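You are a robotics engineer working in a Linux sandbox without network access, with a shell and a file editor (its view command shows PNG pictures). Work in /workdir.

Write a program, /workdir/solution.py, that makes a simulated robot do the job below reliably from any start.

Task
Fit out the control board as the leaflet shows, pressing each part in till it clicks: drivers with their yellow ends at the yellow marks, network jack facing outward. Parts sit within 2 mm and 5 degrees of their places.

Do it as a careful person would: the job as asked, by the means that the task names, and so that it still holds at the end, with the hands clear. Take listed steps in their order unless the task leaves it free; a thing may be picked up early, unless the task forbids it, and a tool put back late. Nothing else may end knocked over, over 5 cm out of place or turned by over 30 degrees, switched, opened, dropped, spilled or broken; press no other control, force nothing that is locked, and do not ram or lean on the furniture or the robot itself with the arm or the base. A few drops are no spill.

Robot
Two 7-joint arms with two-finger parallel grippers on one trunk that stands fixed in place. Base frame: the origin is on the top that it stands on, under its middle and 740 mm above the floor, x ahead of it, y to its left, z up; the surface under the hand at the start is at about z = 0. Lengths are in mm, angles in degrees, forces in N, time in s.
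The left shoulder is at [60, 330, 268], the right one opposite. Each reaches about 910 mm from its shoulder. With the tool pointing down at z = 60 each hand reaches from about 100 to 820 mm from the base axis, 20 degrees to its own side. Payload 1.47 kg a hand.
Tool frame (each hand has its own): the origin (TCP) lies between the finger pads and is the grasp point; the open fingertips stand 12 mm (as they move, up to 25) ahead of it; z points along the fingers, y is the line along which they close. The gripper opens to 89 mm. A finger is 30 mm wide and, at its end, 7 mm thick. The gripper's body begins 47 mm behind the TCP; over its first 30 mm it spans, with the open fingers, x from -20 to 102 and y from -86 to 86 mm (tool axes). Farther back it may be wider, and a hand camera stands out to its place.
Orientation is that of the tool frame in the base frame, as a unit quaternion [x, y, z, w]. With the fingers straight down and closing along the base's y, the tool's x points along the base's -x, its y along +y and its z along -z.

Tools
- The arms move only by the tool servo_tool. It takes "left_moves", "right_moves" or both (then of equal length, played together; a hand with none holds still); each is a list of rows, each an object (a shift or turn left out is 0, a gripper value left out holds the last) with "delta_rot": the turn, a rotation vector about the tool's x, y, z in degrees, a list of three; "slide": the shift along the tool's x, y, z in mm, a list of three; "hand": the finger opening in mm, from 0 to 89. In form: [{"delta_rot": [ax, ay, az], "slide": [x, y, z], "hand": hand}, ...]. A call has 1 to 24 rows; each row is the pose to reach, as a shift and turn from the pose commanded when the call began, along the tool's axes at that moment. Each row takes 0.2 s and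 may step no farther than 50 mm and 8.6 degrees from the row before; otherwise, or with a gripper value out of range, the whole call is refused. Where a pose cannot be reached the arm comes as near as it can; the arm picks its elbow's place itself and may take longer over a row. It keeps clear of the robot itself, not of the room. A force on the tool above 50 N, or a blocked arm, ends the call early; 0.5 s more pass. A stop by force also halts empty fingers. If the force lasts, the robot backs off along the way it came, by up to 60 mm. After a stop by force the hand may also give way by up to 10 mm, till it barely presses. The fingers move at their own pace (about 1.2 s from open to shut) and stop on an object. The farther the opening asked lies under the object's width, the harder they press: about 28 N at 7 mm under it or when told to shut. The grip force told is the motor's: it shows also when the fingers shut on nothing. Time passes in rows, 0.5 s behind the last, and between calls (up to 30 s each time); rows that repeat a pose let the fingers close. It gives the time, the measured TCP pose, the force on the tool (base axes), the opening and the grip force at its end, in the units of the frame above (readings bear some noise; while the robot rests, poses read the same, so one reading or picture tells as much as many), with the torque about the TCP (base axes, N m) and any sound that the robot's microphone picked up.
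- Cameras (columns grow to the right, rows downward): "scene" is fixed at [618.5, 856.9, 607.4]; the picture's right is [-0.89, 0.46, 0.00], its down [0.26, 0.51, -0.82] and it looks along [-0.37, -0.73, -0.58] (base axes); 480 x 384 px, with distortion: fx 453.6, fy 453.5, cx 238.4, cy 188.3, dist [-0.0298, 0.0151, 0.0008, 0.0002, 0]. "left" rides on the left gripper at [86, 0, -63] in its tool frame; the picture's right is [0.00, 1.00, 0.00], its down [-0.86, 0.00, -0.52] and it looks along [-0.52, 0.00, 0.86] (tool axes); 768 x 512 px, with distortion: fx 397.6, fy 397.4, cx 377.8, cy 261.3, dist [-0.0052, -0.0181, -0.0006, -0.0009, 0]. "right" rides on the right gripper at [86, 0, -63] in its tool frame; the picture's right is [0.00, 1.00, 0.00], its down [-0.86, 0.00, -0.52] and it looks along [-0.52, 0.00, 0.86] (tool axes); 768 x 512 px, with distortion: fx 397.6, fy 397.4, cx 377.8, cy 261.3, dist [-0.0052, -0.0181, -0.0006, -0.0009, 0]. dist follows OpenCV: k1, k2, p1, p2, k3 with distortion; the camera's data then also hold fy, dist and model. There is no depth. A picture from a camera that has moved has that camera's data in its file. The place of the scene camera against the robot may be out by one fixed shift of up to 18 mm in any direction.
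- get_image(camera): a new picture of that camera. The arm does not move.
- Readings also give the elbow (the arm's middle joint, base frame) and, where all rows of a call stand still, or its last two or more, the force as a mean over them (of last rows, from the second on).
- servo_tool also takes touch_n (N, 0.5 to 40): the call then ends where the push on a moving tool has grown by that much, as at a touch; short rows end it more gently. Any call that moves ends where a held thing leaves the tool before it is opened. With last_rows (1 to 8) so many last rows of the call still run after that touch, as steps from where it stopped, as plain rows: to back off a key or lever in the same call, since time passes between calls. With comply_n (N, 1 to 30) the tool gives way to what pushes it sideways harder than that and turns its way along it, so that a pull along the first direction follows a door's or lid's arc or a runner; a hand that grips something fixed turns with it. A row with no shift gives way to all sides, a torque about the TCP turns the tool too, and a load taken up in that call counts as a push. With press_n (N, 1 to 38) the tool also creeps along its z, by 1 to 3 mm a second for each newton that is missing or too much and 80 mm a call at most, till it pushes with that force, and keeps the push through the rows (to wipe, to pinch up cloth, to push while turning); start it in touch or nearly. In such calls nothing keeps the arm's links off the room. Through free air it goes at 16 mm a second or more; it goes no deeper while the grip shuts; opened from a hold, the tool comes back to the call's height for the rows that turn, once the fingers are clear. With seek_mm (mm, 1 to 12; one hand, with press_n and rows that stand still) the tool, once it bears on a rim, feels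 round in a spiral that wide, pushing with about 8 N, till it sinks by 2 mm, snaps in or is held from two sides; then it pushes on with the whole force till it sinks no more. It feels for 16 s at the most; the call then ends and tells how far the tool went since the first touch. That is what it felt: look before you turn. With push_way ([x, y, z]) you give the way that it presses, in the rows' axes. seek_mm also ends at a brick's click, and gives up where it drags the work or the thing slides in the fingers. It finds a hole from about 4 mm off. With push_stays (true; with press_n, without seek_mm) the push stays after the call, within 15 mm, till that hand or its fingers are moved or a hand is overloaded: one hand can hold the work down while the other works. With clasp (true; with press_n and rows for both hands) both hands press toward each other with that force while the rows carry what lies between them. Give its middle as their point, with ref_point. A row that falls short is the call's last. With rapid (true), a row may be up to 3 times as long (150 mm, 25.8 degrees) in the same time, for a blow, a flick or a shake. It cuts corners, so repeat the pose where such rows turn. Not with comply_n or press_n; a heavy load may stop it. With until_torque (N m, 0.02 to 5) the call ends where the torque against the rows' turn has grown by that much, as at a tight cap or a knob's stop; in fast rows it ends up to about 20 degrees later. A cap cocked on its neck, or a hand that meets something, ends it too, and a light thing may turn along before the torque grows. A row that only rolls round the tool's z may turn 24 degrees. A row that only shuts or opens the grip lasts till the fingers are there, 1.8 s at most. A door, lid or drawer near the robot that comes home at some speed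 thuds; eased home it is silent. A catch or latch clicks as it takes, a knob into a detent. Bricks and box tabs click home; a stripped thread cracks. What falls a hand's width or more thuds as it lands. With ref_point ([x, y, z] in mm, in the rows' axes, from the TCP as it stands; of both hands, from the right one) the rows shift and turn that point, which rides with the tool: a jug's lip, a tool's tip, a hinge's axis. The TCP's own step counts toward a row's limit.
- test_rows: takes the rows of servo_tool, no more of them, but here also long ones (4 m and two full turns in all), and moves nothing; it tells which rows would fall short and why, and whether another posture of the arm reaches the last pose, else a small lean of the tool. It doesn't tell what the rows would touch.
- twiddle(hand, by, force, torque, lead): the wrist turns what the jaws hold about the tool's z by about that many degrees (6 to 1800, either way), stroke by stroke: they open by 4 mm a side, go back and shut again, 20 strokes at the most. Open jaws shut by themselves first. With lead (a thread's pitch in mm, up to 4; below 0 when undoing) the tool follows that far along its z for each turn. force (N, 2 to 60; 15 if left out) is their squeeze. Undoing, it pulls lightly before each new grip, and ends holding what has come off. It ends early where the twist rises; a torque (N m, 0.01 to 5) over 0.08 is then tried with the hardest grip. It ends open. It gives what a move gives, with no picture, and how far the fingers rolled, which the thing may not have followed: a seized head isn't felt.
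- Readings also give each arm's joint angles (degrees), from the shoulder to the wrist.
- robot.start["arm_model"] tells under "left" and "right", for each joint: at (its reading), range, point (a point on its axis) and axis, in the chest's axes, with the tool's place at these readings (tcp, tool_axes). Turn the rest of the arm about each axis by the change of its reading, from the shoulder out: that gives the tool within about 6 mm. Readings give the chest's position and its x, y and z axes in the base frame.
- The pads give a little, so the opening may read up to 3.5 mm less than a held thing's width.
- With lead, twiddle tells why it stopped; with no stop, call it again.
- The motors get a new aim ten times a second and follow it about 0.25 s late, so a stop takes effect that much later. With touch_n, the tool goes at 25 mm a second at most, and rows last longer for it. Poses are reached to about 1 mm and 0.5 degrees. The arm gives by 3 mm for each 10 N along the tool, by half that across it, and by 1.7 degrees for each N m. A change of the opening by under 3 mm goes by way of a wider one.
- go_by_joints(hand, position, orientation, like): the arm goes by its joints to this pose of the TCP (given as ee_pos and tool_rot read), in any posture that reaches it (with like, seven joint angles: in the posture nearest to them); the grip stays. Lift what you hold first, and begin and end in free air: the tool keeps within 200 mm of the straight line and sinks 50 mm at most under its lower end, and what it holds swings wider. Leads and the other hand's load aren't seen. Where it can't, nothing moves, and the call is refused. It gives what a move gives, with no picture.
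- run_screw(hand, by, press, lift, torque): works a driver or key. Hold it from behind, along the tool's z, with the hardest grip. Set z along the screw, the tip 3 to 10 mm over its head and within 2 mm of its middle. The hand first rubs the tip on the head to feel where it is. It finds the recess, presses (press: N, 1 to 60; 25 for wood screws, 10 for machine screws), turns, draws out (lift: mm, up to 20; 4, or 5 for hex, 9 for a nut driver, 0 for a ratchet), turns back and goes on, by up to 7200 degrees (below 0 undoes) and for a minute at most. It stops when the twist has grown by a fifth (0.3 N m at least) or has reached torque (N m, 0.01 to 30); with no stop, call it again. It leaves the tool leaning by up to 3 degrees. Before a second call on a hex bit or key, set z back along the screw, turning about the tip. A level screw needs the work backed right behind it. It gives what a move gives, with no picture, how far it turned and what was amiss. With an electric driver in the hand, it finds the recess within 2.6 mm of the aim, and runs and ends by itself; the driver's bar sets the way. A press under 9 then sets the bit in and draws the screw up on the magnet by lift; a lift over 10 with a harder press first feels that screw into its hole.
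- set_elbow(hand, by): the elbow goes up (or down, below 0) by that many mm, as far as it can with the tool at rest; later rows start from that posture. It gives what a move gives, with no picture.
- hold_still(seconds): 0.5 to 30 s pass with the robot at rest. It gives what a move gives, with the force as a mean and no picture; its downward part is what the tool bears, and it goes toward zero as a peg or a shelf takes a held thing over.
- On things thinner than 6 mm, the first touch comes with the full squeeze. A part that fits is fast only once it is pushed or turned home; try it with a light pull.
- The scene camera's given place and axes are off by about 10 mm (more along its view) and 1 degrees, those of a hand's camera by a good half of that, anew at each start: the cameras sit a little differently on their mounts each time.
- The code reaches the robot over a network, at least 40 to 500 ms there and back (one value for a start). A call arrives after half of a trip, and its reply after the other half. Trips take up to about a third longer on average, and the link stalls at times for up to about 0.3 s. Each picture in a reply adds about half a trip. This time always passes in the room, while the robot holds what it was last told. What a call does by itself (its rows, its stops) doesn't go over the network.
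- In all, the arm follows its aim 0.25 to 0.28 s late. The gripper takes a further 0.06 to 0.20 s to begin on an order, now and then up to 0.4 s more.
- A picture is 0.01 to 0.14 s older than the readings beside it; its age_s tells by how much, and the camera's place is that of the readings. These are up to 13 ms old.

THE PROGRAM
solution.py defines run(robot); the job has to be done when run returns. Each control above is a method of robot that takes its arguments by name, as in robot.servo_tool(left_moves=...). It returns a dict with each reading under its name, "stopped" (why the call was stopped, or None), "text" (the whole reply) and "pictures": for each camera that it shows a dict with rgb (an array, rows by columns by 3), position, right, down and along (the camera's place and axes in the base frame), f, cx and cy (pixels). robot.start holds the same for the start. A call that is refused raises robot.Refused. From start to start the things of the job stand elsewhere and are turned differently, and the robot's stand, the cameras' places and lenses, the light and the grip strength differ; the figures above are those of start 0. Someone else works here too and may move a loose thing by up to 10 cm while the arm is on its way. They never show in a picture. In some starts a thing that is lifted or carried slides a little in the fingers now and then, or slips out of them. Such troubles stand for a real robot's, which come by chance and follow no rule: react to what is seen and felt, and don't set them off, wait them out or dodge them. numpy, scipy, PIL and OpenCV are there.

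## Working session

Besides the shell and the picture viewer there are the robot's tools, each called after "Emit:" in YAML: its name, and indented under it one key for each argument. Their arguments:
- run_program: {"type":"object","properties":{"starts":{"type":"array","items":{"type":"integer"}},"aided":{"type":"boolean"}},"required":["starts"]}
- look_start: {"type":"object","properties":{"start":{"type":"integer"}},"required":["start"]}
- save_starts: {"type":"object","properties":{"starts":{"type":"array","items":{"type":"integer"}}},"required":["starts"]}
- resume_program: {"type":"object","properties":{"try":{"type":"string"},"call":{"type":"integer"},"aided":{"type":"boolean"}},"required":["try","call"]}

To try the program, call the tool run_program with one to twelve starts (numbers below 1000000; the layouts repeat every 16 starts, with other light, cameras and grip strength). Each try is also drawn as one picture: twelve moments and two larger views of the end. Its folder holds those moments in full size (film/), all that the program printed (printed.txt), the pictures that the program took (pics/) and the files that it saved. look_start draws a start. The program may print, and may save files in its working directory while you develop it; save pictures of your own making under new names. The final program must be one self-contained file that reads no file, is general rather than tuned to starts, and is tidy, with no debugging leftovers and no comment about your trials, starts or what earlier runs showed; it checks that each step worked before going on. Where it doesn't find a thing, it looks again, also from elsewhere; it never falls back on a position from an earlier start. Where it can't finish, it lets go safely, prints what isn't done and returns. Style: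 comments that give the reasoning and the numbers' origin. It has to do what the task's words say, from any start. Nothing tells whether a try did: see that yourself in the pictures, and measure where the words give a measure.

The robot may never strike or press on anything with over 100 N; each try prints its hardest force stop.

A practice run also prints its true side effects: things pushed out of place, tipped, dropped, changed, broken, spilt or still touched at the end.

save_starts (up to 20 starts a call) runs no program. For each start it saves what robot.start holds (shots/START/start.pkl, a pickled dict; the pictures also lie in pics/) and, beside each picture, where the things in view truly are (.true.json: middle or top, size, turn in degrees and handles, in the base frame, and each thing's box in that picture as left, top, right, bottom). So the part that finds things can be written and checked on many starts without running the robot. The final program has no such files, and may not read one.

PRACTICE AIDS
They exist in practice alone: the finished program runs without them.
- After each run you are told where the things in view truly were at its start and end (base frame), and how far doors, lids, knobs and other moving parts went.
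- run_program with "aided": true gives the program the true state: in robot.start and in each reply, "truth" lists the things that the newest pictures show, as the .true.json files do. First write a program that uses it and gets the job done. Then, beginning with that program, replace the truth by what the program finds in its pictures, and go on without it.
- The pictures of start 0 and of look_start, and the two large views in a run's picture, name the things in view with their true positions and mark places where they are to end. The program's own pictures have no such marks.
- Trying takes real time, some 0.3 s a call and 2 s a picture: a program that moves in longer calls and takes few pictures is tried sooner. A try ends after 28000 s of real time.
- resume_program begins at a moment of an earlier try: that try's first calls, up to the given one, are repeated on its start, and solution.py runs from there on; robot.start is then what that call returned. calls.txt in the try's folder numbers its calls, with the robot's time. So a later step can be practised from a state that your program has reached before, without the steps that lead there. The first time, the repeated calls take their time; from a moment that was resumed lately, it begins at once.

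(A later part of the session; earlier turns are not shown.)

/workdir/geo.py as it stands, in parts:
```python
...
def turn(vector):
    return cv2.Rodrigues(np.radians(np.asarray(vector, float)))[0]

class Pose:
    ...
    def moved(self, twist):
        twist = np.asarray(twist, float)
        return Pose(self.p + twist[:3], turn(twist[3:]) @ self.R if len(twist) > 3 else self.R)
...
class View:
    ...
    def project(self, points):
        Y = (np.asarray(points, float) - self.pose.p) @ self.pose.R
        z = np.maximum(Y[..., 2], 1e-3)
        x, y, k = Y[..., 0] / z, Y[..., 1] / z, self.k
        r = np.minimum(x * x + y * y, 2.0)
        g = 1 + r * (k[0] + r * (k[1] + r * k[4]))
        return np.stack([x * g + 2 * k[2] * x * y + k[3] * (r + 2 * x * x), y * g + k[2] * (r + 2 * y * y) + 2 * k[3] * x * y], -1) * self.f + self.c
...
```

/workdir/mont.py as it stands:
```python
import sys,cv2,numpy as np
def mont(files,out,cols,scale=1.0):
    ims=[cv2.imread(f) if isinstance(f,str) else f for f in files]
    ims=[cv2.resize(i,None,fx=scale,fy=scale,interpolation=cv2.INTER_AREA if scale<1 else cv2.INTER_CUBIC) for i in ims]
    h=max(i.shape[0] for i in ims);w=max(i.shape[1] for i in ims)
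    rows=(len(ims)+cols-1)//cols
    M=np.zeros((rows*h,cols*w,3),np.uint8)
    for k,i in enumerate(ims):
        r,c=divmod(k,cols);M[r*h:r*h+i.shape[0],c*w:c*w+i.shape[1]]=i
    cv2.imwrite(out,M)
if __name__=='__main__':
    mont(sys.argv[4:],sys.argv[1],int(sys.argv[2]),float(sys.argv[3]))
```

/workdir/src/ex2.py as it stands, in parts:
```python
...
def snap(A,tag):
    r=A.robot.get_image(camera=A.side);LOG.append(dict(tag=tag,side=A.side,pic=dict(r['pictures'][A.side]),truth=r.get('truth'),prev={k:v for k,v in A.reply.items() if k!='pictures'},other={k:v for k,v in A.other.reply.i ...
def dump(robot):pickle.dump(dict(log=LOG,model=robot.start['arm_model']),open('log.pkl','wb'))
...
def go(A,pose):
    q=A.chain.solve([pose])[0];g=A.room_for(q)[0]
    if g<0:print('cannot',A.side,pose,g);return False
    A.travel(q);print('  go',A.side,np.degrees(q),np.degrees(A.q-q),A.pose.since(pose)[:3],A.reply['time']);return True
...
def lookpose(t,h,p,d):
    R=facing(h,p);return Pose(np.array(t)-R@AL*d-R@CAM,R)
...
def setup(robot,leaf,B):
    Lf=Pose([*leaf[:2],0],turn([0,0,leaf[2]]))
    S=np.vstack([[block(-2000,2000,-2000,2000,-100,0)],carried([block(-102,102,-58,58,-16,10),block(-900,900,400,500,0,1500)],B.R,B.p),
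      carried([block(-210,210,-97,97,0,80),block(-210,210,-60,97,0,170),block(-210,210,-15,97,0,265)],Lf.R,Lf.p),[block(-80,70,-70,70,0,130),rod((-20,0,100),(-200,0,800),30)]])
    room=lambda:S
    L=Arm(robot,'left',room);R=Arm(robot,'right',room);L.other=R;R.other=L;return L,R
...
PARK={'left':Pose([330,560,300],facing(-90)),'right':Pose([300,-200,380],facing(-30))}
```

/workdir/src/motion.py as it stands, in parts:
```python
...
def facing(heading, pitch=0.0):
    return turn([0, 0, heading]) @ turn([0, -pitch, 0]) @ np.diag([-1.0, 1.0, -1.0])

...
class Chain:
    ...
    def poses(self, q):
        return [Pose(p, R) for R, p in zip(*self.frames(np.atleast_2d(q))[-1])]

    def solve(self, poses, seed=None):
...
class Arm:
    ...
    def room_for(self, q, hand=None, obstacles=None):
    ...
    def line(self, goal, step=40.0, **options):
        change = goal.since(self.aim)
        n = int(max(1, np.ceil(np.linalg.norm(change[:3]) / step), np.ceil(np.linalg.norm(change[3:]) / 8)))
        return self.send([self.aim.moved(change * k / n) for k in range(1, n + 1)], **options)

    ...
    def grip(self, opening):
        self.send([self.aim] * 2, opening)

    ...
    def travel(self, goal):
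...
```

```bash
cd /workdir; sed 's/"\(right\|left\) joints allow[^"]*",\? \?//g' runs/009_start0/printed.txt | cut -c1-230 | head -125; cat > show.py <<'E'
import pickle,sys,cv2,numpy as np
from mont import mont
D=pickle.load(open(f'runs/{sys.argv[1]}/log.pkl','rb'))['log']
if len(sys.argv)==2:print([(i,e['tag'],e['side'][0]) for i,e in enumerate(D)])
else:
    ids=eval(sys.argv[2]);box=eval(sys.argv[5]) if len(sys.argv)>5 else (0,0,768,512)
    ims=[]
    for i in ids:
        im=(255*(D[i]['pic']['rgb'][box[1]:box[3],box[0]:box[2],::-1]/255.)**.7).astype(np.uint8).copy();cv2.putText(im,str(i),(2,12),0,.4,(0,255,255));ims.append(im)
    mont(ims,'v/a.png',int(sys.argv[3]),float(sys.argv[4]))
E
python show.py 009_start0;python show.py 009_start0 "range(0,9)" 3 .8
```

```text
  go left [-40.4 -24.2   0.  128.6  -0.   75.6  49.6] [ 18.6  -1.4 -15.4   0.2  -6.6   0.2   6.2] [-0.5 -0.3  0. ] 4.7
  go right [ 71.2 -36.    0.  116.6   0.   99.5 101.2] [-44.5  -6.   24.3  -1.1  16.3   4.  -22. ] [-0.5  0.7 -0.1] 12.3
  go right [ 65.4 -14.3   0.  110.6   8.2  89.4  55. ] [-31.2  -1.7  26.5  -0.6   6.4   1.6  -6.2] [-0.4  1.5  0.3] 15.7
  go right [ 48.6  35.7   0.   89.3  -0.   55.  -31.4] [-16.2   2.   20.7  -0.5 -14.7   1.3   8.7] [-0.5  0.6 -0. ] 20.1
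  go right [  48.7   35.3    0.    90.    -0.    54.7 -101.3] [-25.6   4.7  33.   -0.6 -24.6   3.2  14.5] [-0.3 -0.5 -0.3] 25.2
  go right [ 49.   21.5   0.  122.1 -32.6  14.8  49.1] [-0.6  0.2  0.5 -0.1 -1.1  0.3  0.6] [ 0.2 -0.3 -1.1] 31.9
cannot right [468.  128.6  95.4] [-10.   0. 180.] -15.584513636512092
cannot right [355.6 299.7  97.8] [-45. -20. 180.] -inf
  go right [ 64.5  33.7   0.   99.  -13.6  29.1  30.4] [-11.    0.9  12.6  -0.7 -12.6   2.1   7.9] [ 0.4 -0.8 -1.2] 35.0
  go right [ 62.7  52.3   0.   59.6  -0.   68.1 -72.3] [-16.6   4.5  32.1  -1.6 -27.9   3.9  11.6] [0.1 0.6 0.4] 39.9
  go right [  71.    42.6    0.    81.1   -0.    56.4 -166. ] [-32.3  11.5  48.7  -2.1 -42.1   9.2  21.7] [ 0.2 -0.7 -0.5] 45.2
18.4
72 [380. 160. 170.] [-0.2  0.5 -0.9] [ 49.8  16.9   0.  111.4  39.5  43.  122.4] [-13.1   3.7   0.  139.2  54.   84.4 -41. ] [0.4]
72 [380. 160. 170.] [-0.2  0.7 -0.7] [ 46.1  16.8   0.  115.   63.3  45.3 100.3] [ -7.5  -2.8   0.  138.   45.9  79.6 -23.6] [0.4]
72 [300.  40. 200.] [ 0.3  0.4 -0.9] [  56.9  -18.9    0.   153.4  -12.5   16.1 -162. ] [ 12.9   2.2   0.  132.4  50.6  86.1 -50.5] [0.4]
72 [380. 160. 170.] [ 0.3  0.4 -0.9] [  56.5   11.1    0.   125.9  -13.9   13.5 -160.8] [ -4.   17.6   0.  116.5  38.6  95.  -58.7] [0.4]
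   T [('red fuse', [218.0, 269.0, 2.0], -104.0, 88, [-1.0, 5.0]), ('blue fuse', [379.0, 182.0, 154.0], 109.0, 62, [145.0, 163.0]), ('fuse cover', [520.0, 177.0, 13.0], 59.0, 0, [0.0, 26.0])]
[378.9 182.4 154.4] [ 44.2  17.    6.1 111.4  37.2  42.3 123.9]
[  0.2   4.6 -18.6 134.6  50.7  90.4 -40.9]
[-0.4 -0.  -0.4] [ 0.1 -0.4 -0.2] []
5.4 [ 0.1 -0.9  0.7] [ 0.   0.2 -1.4]
   T [('red fuse', [218.0, 269.0, 2.0], -104.0, 88, [-1.0, 5.0]), ('blue fuse', [383.0, 204.0, 165.0], 108.0, 62, [156.0, 174.0]), ('fuse cover', [520.0, 177.0, 13.0], 59.0, 0, [0.0, 26.0]), ('fuse rack', [194.0, 88.0, 7.0], -135.
  go right [  28.4  -38.4    0.   125.2    0.    93.2 -121.6] [ 23.9  -2.3 -14.7   0.   -9.5   0.9  11.5] [ 0.5 -1.1 -0.2] 108.0
  go left [ 10.4 -18.3   0.  158.4  -0.   39.9 145.4] [-7.5 -0.1  7.9 -0.1  3.9  0.3 -3.4] [-0.5  0.6 -0.3] 114.5
[-48.2 -28.1  50.6]
  p 63.2 [367.7 273.7  63.7] [0.4 0.1 1.8] [ 0. -1. -2.] []
  p 62.4 [367.7 273.7  63.7] [-0.4  1.2  2.5] [5. 3. 3.] []
  p 61.6 [367.7 273.7  63.5] [-0.3  0.8  2. ] [1. 0. 2.] []
  p 60.8 [367.9 273.8  62.7] [-0.7 -0.2  4.5] [-2.  4. -1.] []
  p 60.0 [368.1 273.6  62. ] [ 0.3 -1.2  4.1] [-4.  5. -3.] []
  p 59.2 [368.5 273.5  61.2] [-3.3  0.   6.6] [4. 8. 2.] []
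  p 58.4 [368.4 273.5  61.2] [-2.2 -1.7  7.7] [-5.  6.  3.] []
  p 57.6 [368.4 273.5  61.2] [-2.1  0.   7.6] [-1.  6.  2.] []
  p 56.8 [368.5 273.5  60.7] [-1.2 -0.7  8.5] [-2.  8.  0.] []
  p 56.0 [368.4 273.4  59.7] [-1.  -1.1  7. ] [0. 4. 0.] []
  p 55.2 [368.2 273.3  58.5] [-1.2 -0.7  6.7] [1. 2. 1.] ['heard: snap']
  p 54.4 [368.3 273.2  57.7] [-2.4 -1.2  8.1] [-2.  6.  0.] []
  p 53.6 [368.3 273.2  57.6] [-3.1  0.5 10.1] [ 2. 12. -1.] []
  p 52.8 [368.3 273.2  57.6] [-2.1 -1.4 10.2] [-1. 11. -3.] []
  p 52.0 [368.3 273.2  57.5] [-3.2  0.  12.6] [-3. 11.  1.] []
  p 51.2 [368.5 273.2  57.4] [-4.8  1.1 14.7] [-3. 12.  1.] []
  p 50.4 [368.7 273.4  57.3] [-6.   0.8 17.7] [-3. 15.  0.] []
  p 49.6 [368.9 273.8  57.1] [-6.6  1.5 20.6] [ 2. 20. -6.] []
   T [('red fuse', [218.0, 269.0, 2.0], -104.0, 88, [-1.0, 5.0]), ('blue fuse', [369.0, 273.0, 28.0], -135.0, 5, [18.0, 38.0]), ('fuse cover', [520.0, 177.0, 13.0], 59.0, 0, [0.0, 26.0])]
   T [('red fuse', [218.0, 269.0, 2.0], -104.0, 88, [-1.0, 5.0]), ('blue fuse', [368.0, 273.0, 28.0], -135.0, 3, [19.0, 38.0]), ('fuse cover', [520.0, 177.0, 13.0], 59.0, 0, [0.0, 26.0])]
  go left [-40.4 -24.2   0.  128.6  -0.   75.6  49.6] [ 30.8  -3.2 -25.   -0.2 -11.5   1.1  11.1] [-0.3  0.4  0. ] 155.3
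  go right [ 55.1  34.2   0.   93.1  -0.   52.7 105.1] [-1.4 -0.1  1.7  0.1 -1.   0.   0.5] [0.7 0.  0.9] 162.3
network 15.8
  go right [ 63.9  40.5   0.   81.   -0.   58.6 108.9] [-2.7 -0.4  3.7  0.6 -2.5 -0.4  1.6] [-0.8 -0.6  0.8] 178.0
  p 62.8 [341.2 243.1  63.2] [0.1 0.1 1.1] [1. 2. 0.] []
  p 62.0 [341.2 243.2  62.7] [-0.7 -0.3  1.8] [-1.  2. -3.] []
  p 61.2 [341.2 243.2  62.3] [-0.2 -0.7  1.4] [ 1.  3. -1.] []
  p 60.4 [341.1 243.1  61.8] [-0.7  0.   2.9] [-2.  2. -1.] []
  p 59.6 [341.1 243.2  61.4] [-0.6 -1.3  4.5] [-6.  5. -2.] []
  p 58.8 [341.1 243.2  61.3] [-1.5 -1.3  2.9] [-4.  1. -1.] []
  p 58.0 [341.1 243.4  61. ] [-1.4 -2.7  6. ] [-9.  6.  1.] []
  p 57.2 [341.1 243.4  60.8] [-1.2 -2.6  5.8] [-6.  2.  1.] []
  p 56.4 [341.3 243.4  60.2] [-0.9 -2.3  6.6] [-11.   4.  -3.] []
  p 55.6 [341.3 243.4  60. ] [-0.4 -3.4  7.1] [-12.   5.   1.] []
  p 54.8 [341.1 243.4  59.4] [-1.7 -4.2  8.3] [-13.   8.  -1.] []
  p 54.0 [341.1 243.4  59.3] [-1.9 -3.7  8.8] [-18.   8.   1.] []
  p 53.2 [340.9 243.2  57.2] [-0.6 -3.7  7.3] [-13.   4.   1.] []
  p 52.4 [341.  243.4  56.4] [-2.9 -3.2  8.1] [-15.   6.  -3.] []
  p 51.6 [341.  243.4  56.4] [-2.1 -2.9  7.6] [-9.  5. -4.] []
  p 50.8 [341.1 243.3  56.2] [-1.1 -4.7  8. ] [-14.   7.  -3.] []
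  p 50.0 [341.1 243.4  56. ] [-2.  -5.1 10.4] [-17.  10.  -1.] []
  p 49.2 [341.1 243.4  56. ] [-3.7 -6.4 12.3] [-18.  10.   0.] []
   T [('network module', [341.0, 243.0, 29.0], 45.0, 0, [18.0, 41.0])]
   T [('network module', [341.0, 243.0, 30.0], 45.0, 1, [18.0, 42.0])]
  go right [ 54.1   8.7   0.  132.2   0.   39.1  34.1] [-13.2   0.1  13.1   0.   -3.2   0.3   2.1] [ 0.1 -0.6  0.4] 220.0
terminal 15.7
  go right [ 65.9  33.3   0.   93.3  -0.   53.4 -69.1] [-24.3   4.   30.5  -0.7 -22.1   2.8  13.6] [ 0.2 -0.1  0.4] 232.0
  p 60.8 [305.8 219.6  62.1] [ 0.  -0.9  0.3] [ 1. -1. -2.] []
  p 60.0 [305.8 219.6  60.9] [0.9 0.7 1.5] [-4.  2. -1.] []
  p 59.2 [305.9 219.4  59.9] [-1.  -0.2 -0.2] [-1. -3.  0.] []
  p 58.4 [305.9 219.5  59.1] [-0.2 -0.2  1. ] [-1.  1.  0.] []
  p 57.6 [305.9 219.5  59.1] [-0.7 -0.1  0.7] [ 1.  1. -2.] []
  p 56.8 [305.8 219.4  57.3] [-0.7 -0.3  0.7] [ 1. -2. -2.] []
  p 56.0 [305.7 219.3  56.6] [-0.3 -0.1 -0.5] [-1.  1. -4.] []
  p 55.2 [305.6 219.4  55.5] [-0.7 -0.5 -0.4] [1. 3. 0.] []
  p 54.4 [305.7 219.3  54.3] [ 0.7 -0.5  1.2] [ 1. -2.  2.] []
  p 53.6 [305.7 219.3  54.4] [ 0.1  0.5 -0.8] [-1.  2.  1.] []
  p 52.8 [305.6 219.5  53.8] [-0.4 -0.1  1.7] [ 0.  4. -2.] []
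  p 52.0 [305.5 219.6  53.7] [-0.5 -0.2  2.2] [-2. -2.  1.] []
  p 51.2 [305.4 219.5  52.9] [-0.6 -2.5  3.4] [-3.  4. -2.] ['heard: snap']
  p 50.4 [305.4 219.6  52.9] [-2.  -5.   5.5] [-6.  4. -3.] []
  p 49.6 [305.4 219.6  52.9] [-1.7 -3.4  5.9] [-5.  4. -1.] []
  p 48.8 [305.4 219.5  52.9] [-1.6 -2.9  6.7] [-4.  5.  3.] []
  p 48.0 [305.4 219.5  52.9] [-2.3 -3.1  8.2] [-8.  1. -1.] []
  p 47.2 [305.4 219.6  52.9] [-2.2 -5.3 11. ] [-14.   7.   1.] []
   T [('terminal block', [72.0, 107.0, 11.0], -111.0, 0, [0.0, 22.0]), ('terminal block', [305.0, 219.0, 28.0], -135.0, 0, [17.0, 39.0])]
   T [('terminal block', [72.0, 107.0, 11.0], -111.0, 0, [0.0, 22.0]), ('terminal block', [305.0, 219.0, 28.0], -135.0, 0, [17.0, 39.0])]
  go right [ 48.5  35.9   0.   90.1  -0.   54.  -17.5] [-12.1   0.9  15.2  -0.  -11.2   0.6   6.8] [ 0.3 -0.2 -0.1] 275.0
cover 0.0
  go right [  62.7   51.9    0.    58.8   -0.    69.2 -162.3] [-20.2   6.7  40.8  -1.5 -35.5   5.7  14.3] [-0.9 -0.  -1.2] 290.2
  p 76.0 [374.8 280.3  76.3] [-0.4  0.3 -0.1] [ 2. -2.  4.] []
  p 74.4 [374.8 280.2  74.5] [0.5 0.6 0.2] [ 4. -2.  1.] []
  p 72.8 [374.8 279.9  73.4] [-0.1  0.3 -0.3] [ 4.  2. -1.] []
  p 71.2 [374.9 280.1  71.3] [ 0.5 -0.8 -0.2] [1. 3. 1.] []
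  p 69.6 [374.7 280.3  70.4] [-1.  -0.4  1. ] [ 0.  1. -2.] []
  p 68.0 [374.8 280.2  68.5] [-0.8  0.8 -0.9] [-2. -4. -2.] []
  p 66.4 [374.8 280.2  66.3] [ 0.4 -0.4 -0.1] [-2.  4. -3.] []
  p 64.8 [374.7 280.2  65.3] [-0.3  0.9 -0.7] [ 2.  2. -1.] []
  p 63.2 [374.6 280.3  63.4] [-0.2  0.3 -0.2] [ 1. -1. -3.] []
  p 61.6 [374.6 280.2  62.4] [ 0.  -0.2  0.6] [ 0. -3.  0.] []
  p 60.0 [374.8 280.5  62.3] [0.7 0.  3.4] [-5.  3. -1.] []
  p 58.4 [375.  281.   62.2] [ 0.5 -1.3  3.8] [-4.  7.  2.] []
  p 56.8 [375.  281.   62.2] [-0.6 -1.7  6.7] [-9. 10. -1.] []
  p 55.2 [375.4 281.5  62. ] [-2.  -1.1  8.8] [-14.   7.   4.] []
  p 53.6 [375.9 281.7  62.1] [-2.  -2.2 11.2] [-15.  13.   1.] []
  p 52.0 [376.1 281.8  62.1] [-0.8 -1.9 11.6] [-12.   9.   3.] []
  p 50.4 [376.5 282.3  61.9] [ 1.1 -4.  13.7] [-21.  14.   3.] []
  p 48.8 [376.5 282.3  61.8] [-0.4 -2.8 15.8] [-20.  16.   4.] []
   T [('fuse cover', [520.0, 177.0, 13.0], 59.0, 0, [0.0, 26.0])]
   T [('fuse cover', [520.0, 177.0, 13.0], 59.0, 0, [0.0, 26.0])]
[(0, 'pole', 'r'), (1, 'pole', 'r'), (2, 'cover', 'r'), (3, 'cover', 'r'), (4, 'cover', 'r'), (5, 'holder', 'r'), (6, 'holder', 'r'), (7, 'held', 'r'), (8, 'held', 'r'), (9, 'T', 'l'), (10, 'T', 'l'), (11, 'G', 'r'), (12, 'T', 'l'), (13, 'G', 'r'), (14, 'T', 'l'), (15, 'T', 'l'), (16, 'G', 'r'), (17, 'G', 'r'), (18, 'hover', 'l'), (19, 'in', 'l'), (20, 'out', 'l'), (21, 'pre', 'r'), (22, 'held', 'r'), (23, 'hover', 'r'), (24, 'in', 'r'), (25, 'out', 'r'), (26, 'pre', 'r'), (27, 'held', 'r'), (28, 'hover', 'r'), (29, 'in', 'r'), (30, 'out', 'r'), (31, 'pre', 'r'), (32, 'held', 'r'), (33, 'hover', 'r'), (34, 'in', 'r'), (35, 'out', 'r')]
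```

View /workdir/v/a.png

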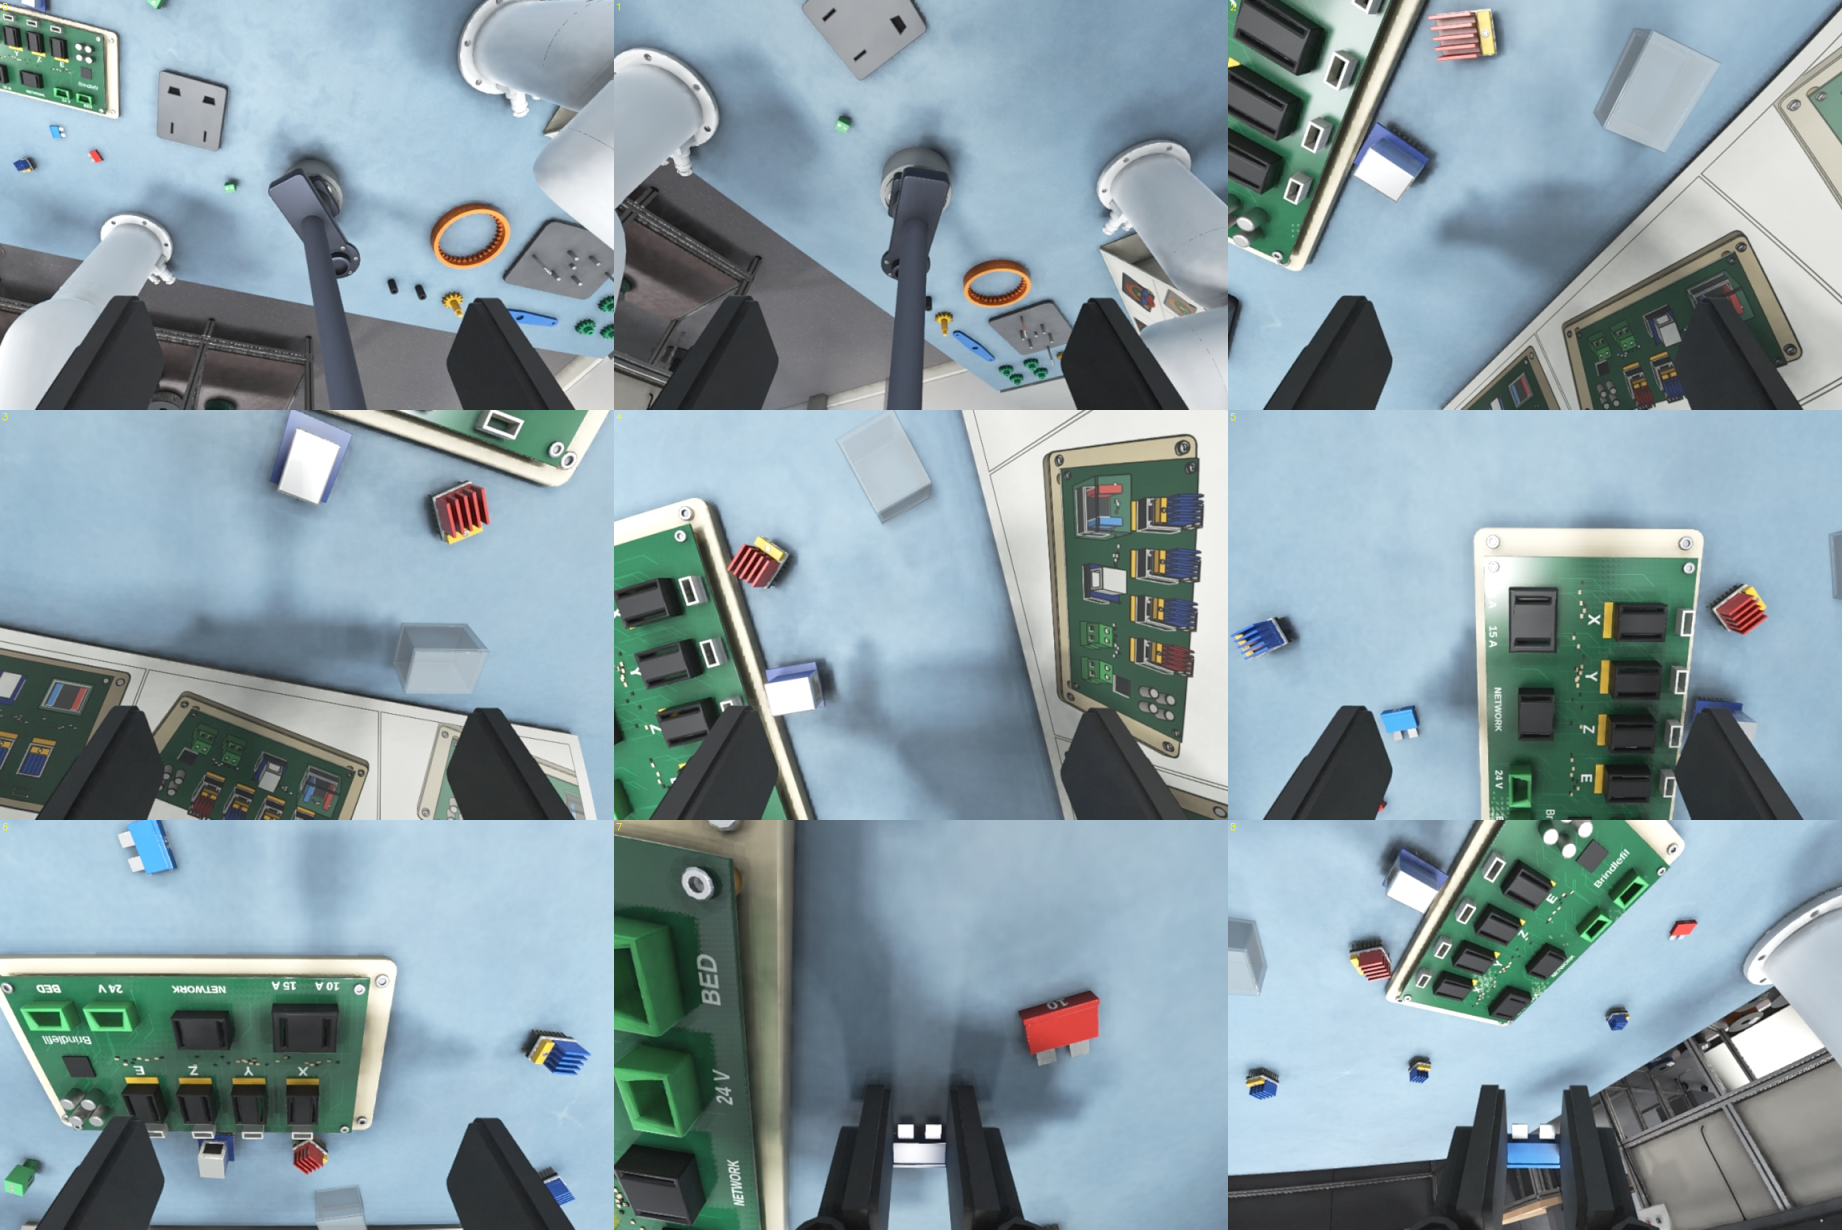

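```bash
cd /workdir; grep -n -i "heard\|snap" runs/009_start0/calls.txt | cut -c1-200; head -5 runs/009_start0/calls.txt | cut -c1-300; python show.py 009_start0 "range(9,31)" 6 .95 "(220,150,540,512)"; python - <<'E'
import pickle
D=pickle.load(open('/workdir/runs/009_start0/log.pkl','rb'))['log']
print(D[24]['prev']['text'])
E
```

```text
1 1.3 s servo_tool
2 4.7 s servo_tool
3 10.2 s servo_tool
4 12.3 s servo_tool
5 13.2 s servo_tool
time: 211.8
left_ee_pos: [329.6, 560.4, 300.1]
left_tool_rot: [0.705, 0.709, 0.001, 0.0]
left_ft_force: [0.3, 0.1, -0.7]
left_mean force: [0.18, -0.16, 0.55]
left_wrist_torque: [0.0, 0.02, 0.04]
left_grip_width: 10.3
left_grasp_force: 0.0
left_joint angles: [-9.7, -27.3, -25.0, 128.4, -11.5, 76.8, 60.8]
left_elbow: [-32.7, 336.5, 550.2]
right_ee_pos: [341.1, 243.4, 56.0]
right_tool_rot: [0.924, -0.383, 0.001, 0.003]
right_ft_force: [-3.7, -6.4, 12.3]
right_mean force: [-3.03, -6.48, 12.46]
right_wrist_torque: [-0.18, 0.1, 0.0]
right_grip_width: 15.8
right_grasp_force: 28.5
right_joint angles: [61.5, 44.1, 3.3, 82.0, -2.9, 54.3, 110.5]
right_elbow: [177.5, -116.1, 443.7]
right joints allow a turn about the tool's z of: [90.0, -310.0]
chest position: [-0.0, 0.0, 268.0]
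chest axes: [[1.0, 0.0, 0.0001], [0.0, 1.0, 0.0001], [-0.0001, -0.0001, 1.0]]
```

View /workdir/v/a.png

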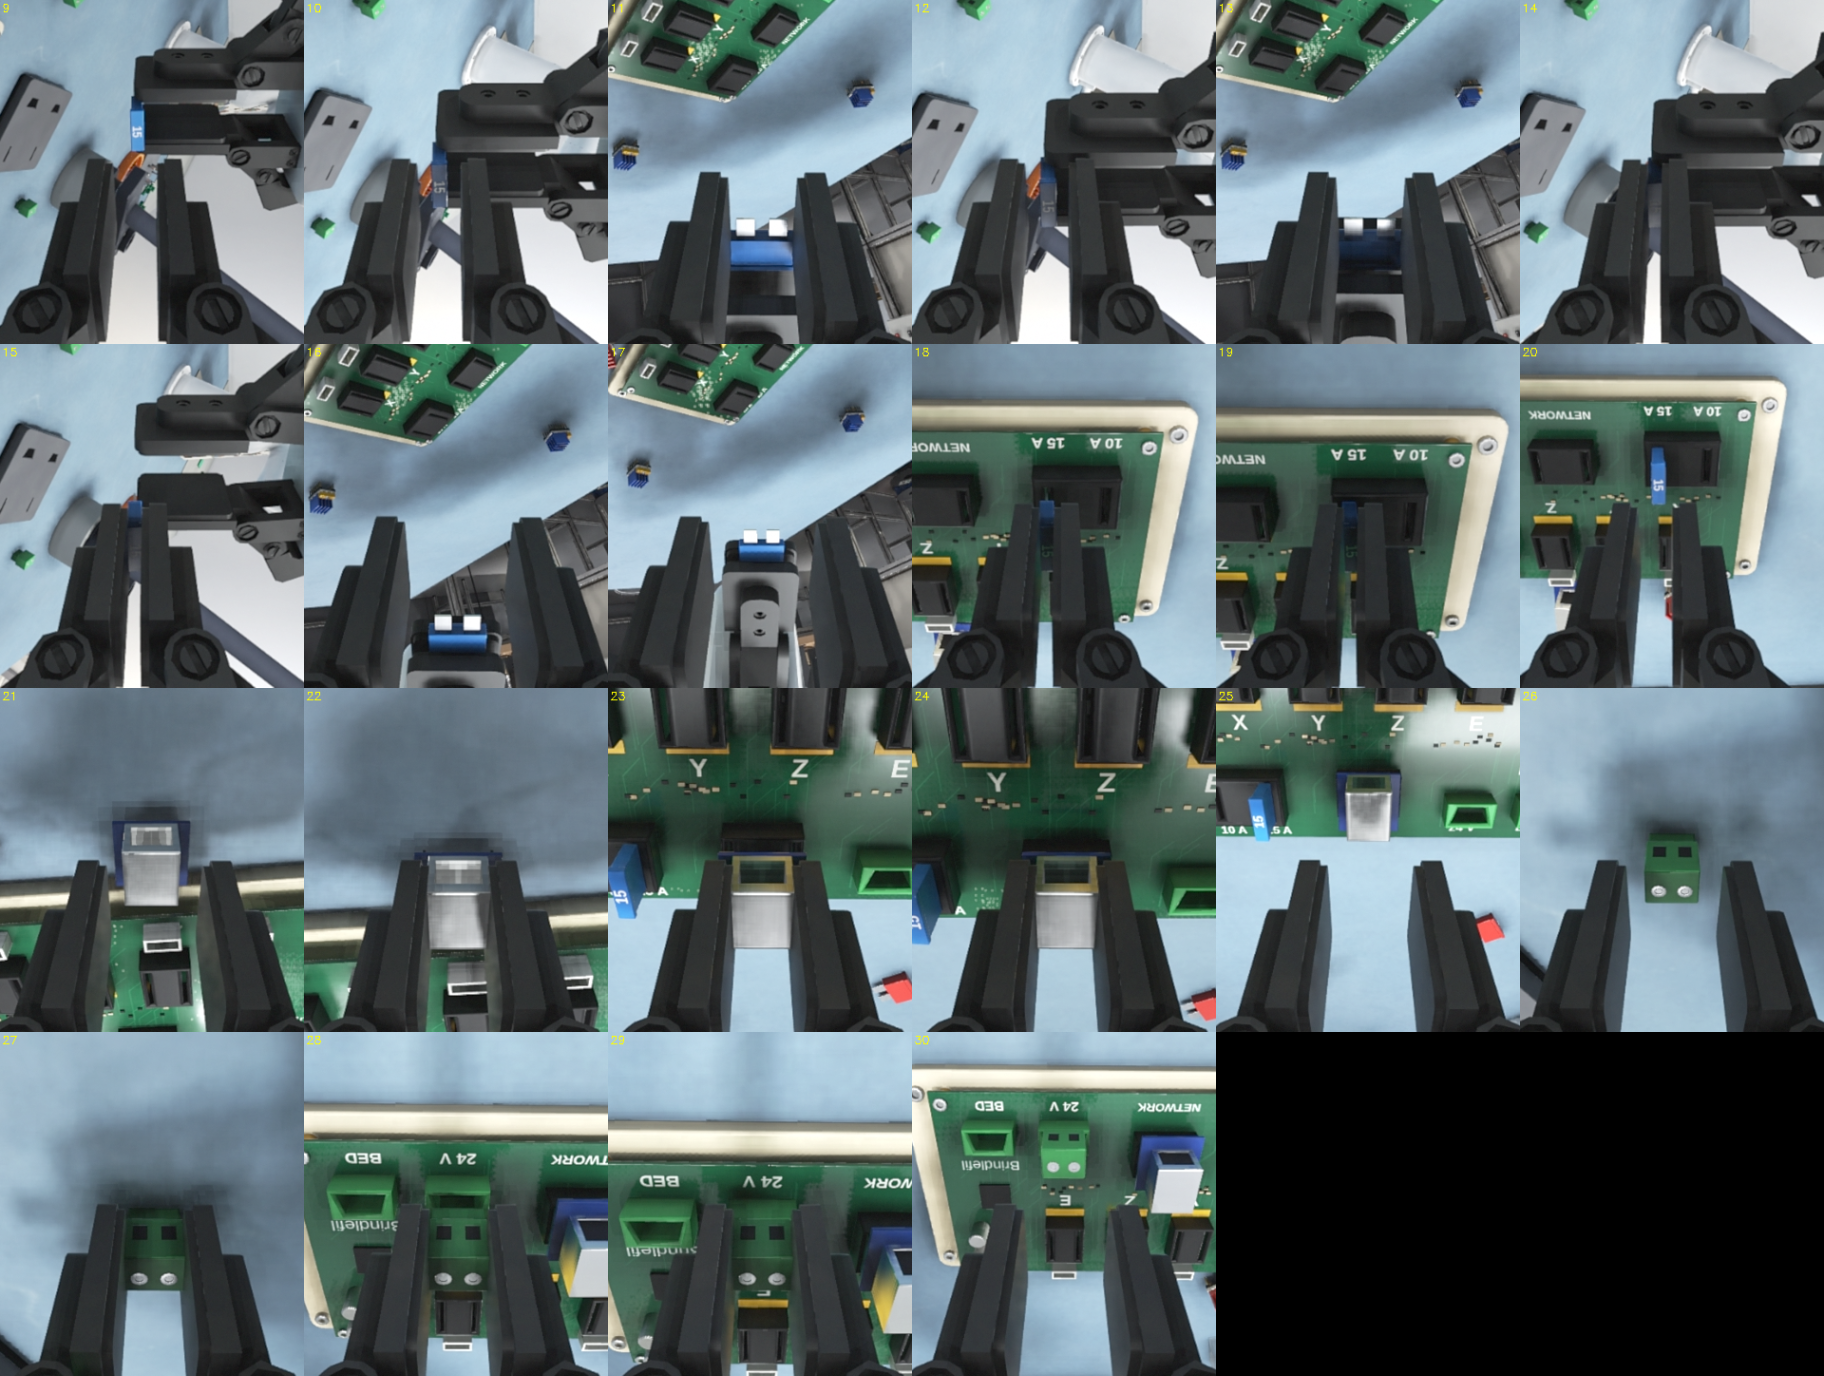

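```bash
cd /workdir; cat > t1.py <<'E'
import pickle,cv2,numpy as np
from geo import *
from mont import mont
D=pickle.load(open('runs/009_start0/log.pkl','rb'))['log'];E=pickle.load(open('runs/005_start0/log.pkl','rb'))['log']
def crop(e,X,r=24):
    v=View(e['pic']);u=v.project(X);s=r*v.f[0]/((X-v.pose.p)@v.pose.R[:,2])
    im=cv2.getRectSubPix(v.rgb[:,:,::-1].copy(),(int(2*s),int(2*s)),tuple(u));return cv2.resize((255*(im/255.)**.7).astype(np.uint8),(400,400),interpolation=cv2.INTER_CUBIC)[::-1,::-1]
a=np.array([405,165,12.]);b=np.array([341,243,30.])
ims=[crop(D[i],a) for i in (2,3,6,21)]+[crop(D[i],b) for i in (25,30)]+[crop(E[i],a) for i in (25,26,27)]+[crop(D[i],np.array([520,177,13.]),34) for i in (2,3,4)]
im=D[4]['pic']['rgb'][150:270,570:690,::-1];ims.append(cv2.resize(im,(400,400),interpolation=cv2.INTER_CUBIC))
im=D[4]['pic']['rgb'][70:190,560:680,::-1];ims.append(cv2.resize(im,(400,400),interpolation=cv2.INTER_CUBIC))
mont(ims,'v/a.png',5)
E
python t1.py
```

```text
(no output)
```

View /workdir/v/a.png

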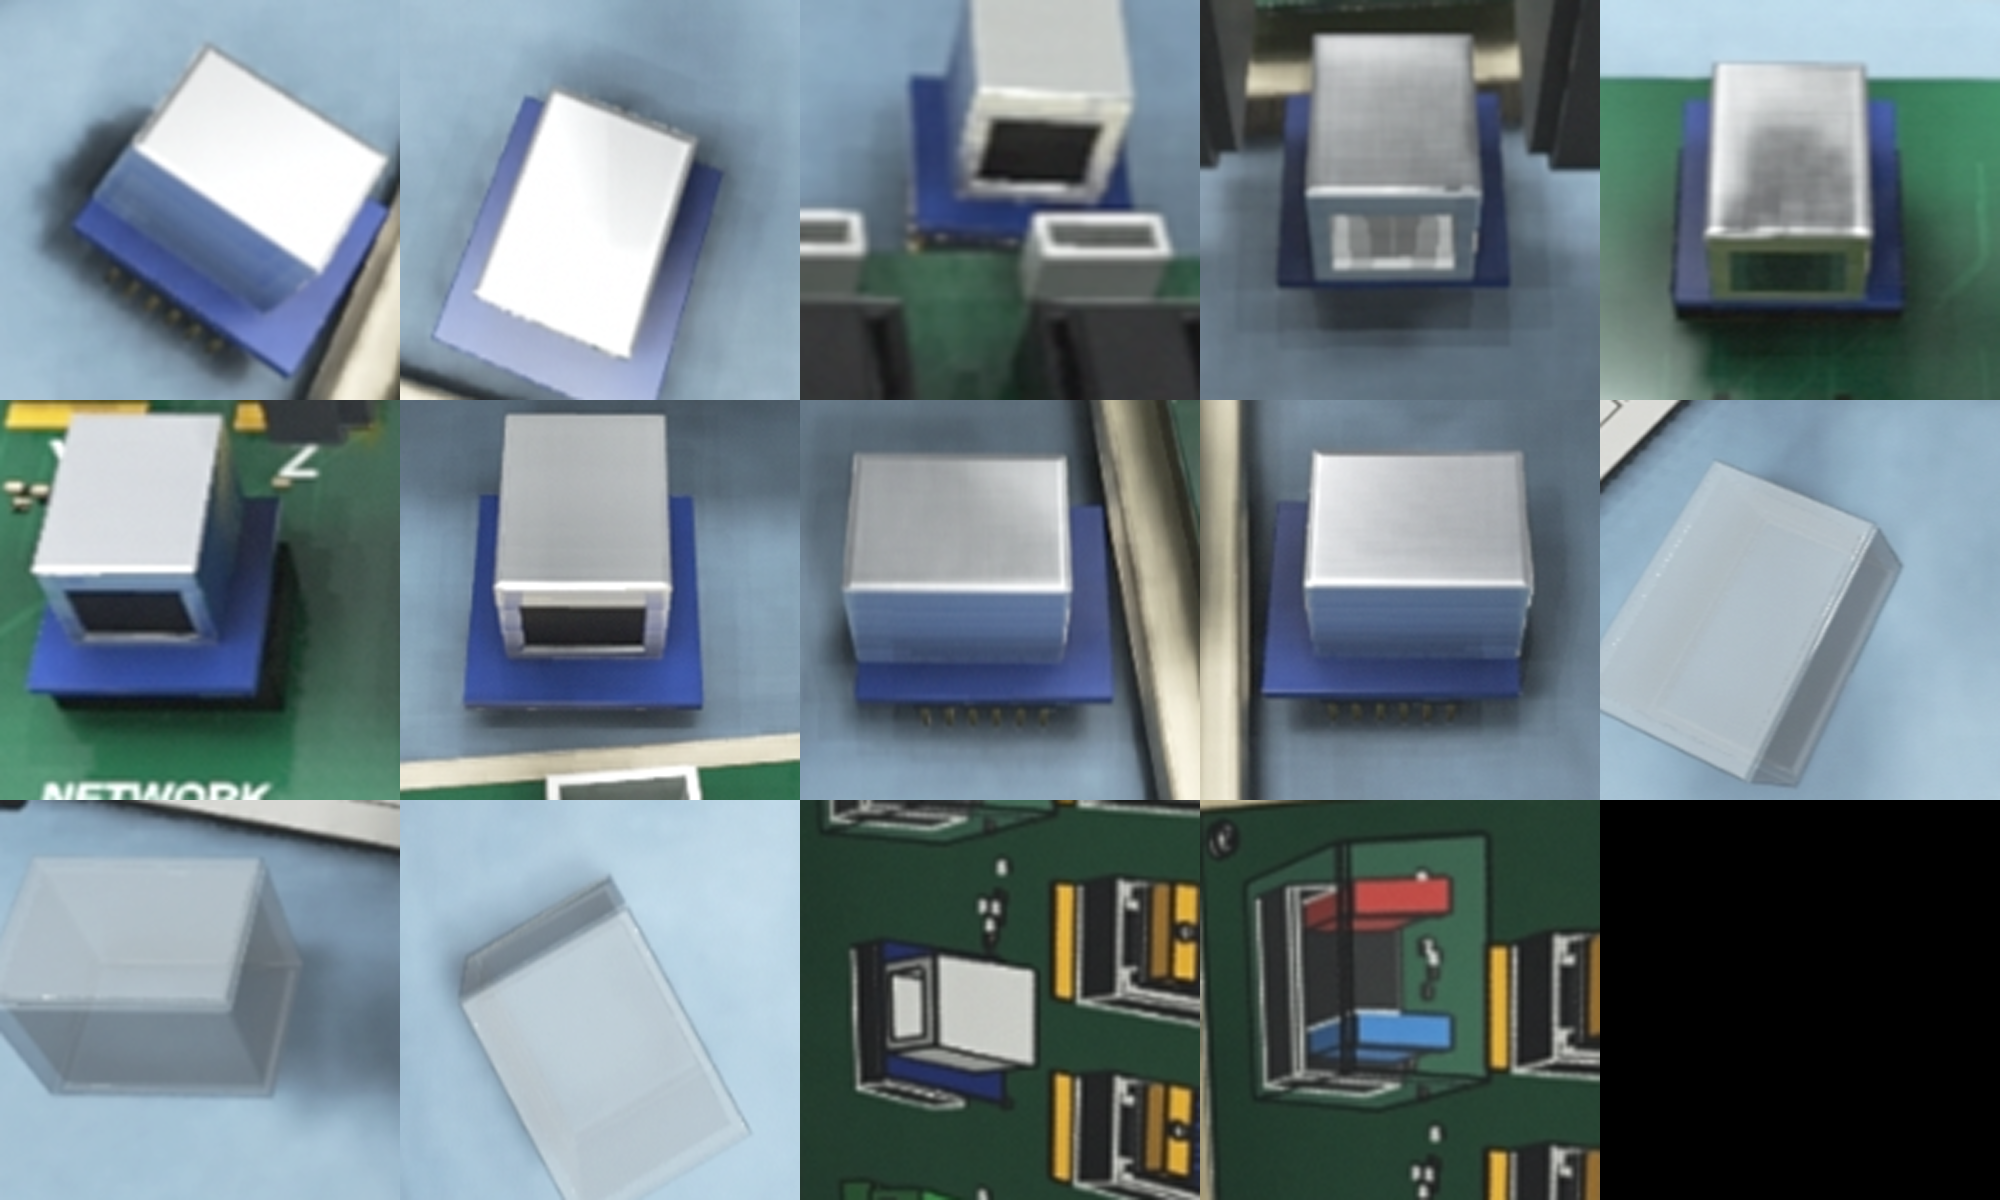

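```bash
cd /workdir
cat > solution.py <<'E'
import sys; sys.path[:0]=['/workdir','/workdir/src']
from ex2 import *
def run(robot):
  try:
    T={}
    def note(r):
        for t in r.get('truth') or []:
            k=[k for k,v in T.items() if v['name']==t['name'] and np.linalg.norm(np.subtract(v['centre'],t['centre']))<20]
            T[k[0] if k else len(T)]=t
    note(robot.start)
    lf=[t for t in T.values() if 'leaflet' in t['name']][0]
    B=Pose([320,185,15.6],turn([0,0,-135]))
    L,R=setup(robot,(*lf['centre'][:2],lf['yaw']),B);PARK['left']=Pose([260,600,260],facing(-60));PARK['right']=Pose([290,-230,380],facing(20))
    R.line(R.aim.moved([0,0,380-R.aim.p[2]]));go(L,PARK['left'])
    def see(A,pose,tag,w=None):
        q=A.chain.solve([pose])[0]
        if A.room_for(q)[0]<5:print('cannot',tag,pose);return
        A.travel(q);note(snap(A,tag))
    def best(A,poses):
        q=A.chain.solve(poses);g=A.room_for(q);c=np.where(g>10,np.nan_to_num(np.abs(q-A.q).max(1)),99);return poses[c.argmin()] if c.min()<99 else None
    for t,h,p,d in (([180,-20,0],-45,-25,450),([200,170,0],135,-25,430),([350,190,0],-45,-10,480)):see(R,lookpose(t,h,p,d),'survey')
    for h,p,d in ((-45,0,260),(-135,-10,240),(135,0,260)):see(R,lookpose(B.p,h,p,d),'board')
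    parts=lambda:[t for t in T.values() if 'leaflet' not in t['name'] and 'rack' not in t['name']]
    done=[]
    def tour(A,test):
        A.grip(35)
        while True:
            P=[t for t in parts() if test(np.array(t['centre'])) and not any(np.linalg.norm(np.subtract(t['centre'],d))<12 for d in done)]
            if not P:break
            t=min(P,key=lambda t:np.linalg.norm(t['centre']-A.pose.p));c=np.array(t['centre']);done.append(c)
            a=best(A,[lookpose(c,h,0,195) for h in range(0,360,20)])
            if a is None:print('no look',t);continue
            see(A,a,'close '+t['name']);h0=np.degrees(np.arctan2(-a.R[1,0],-a.R[0,0]))
            b=best(A,[Pose([*c[:2],c[2]+80],facing(h0+h)) for h in (-110,-90,-70,70,90,110)])
            if b is not None:see(A,b,'pre '+t['name'])
    tour(R,lambda c:c[1]<230 and np.hypot(c[0]-60,c[1]+330)<640)
    go(R,PARK['right'])
    for t,h,p,d in (([560,400,0],-45,-20,450),([380,420,0],135,-25,430)):see(L,lookpose(t,h,p,d),'survey')
    for h,p,d in ((-60,10,280),(-135,0,240),(135,-15,260)):see(L,lookpose(B.p,h,p,d),'board')
    tour(L,lambda c:True)
  finally:dump(robot)
E
```

```text
(no output)
```

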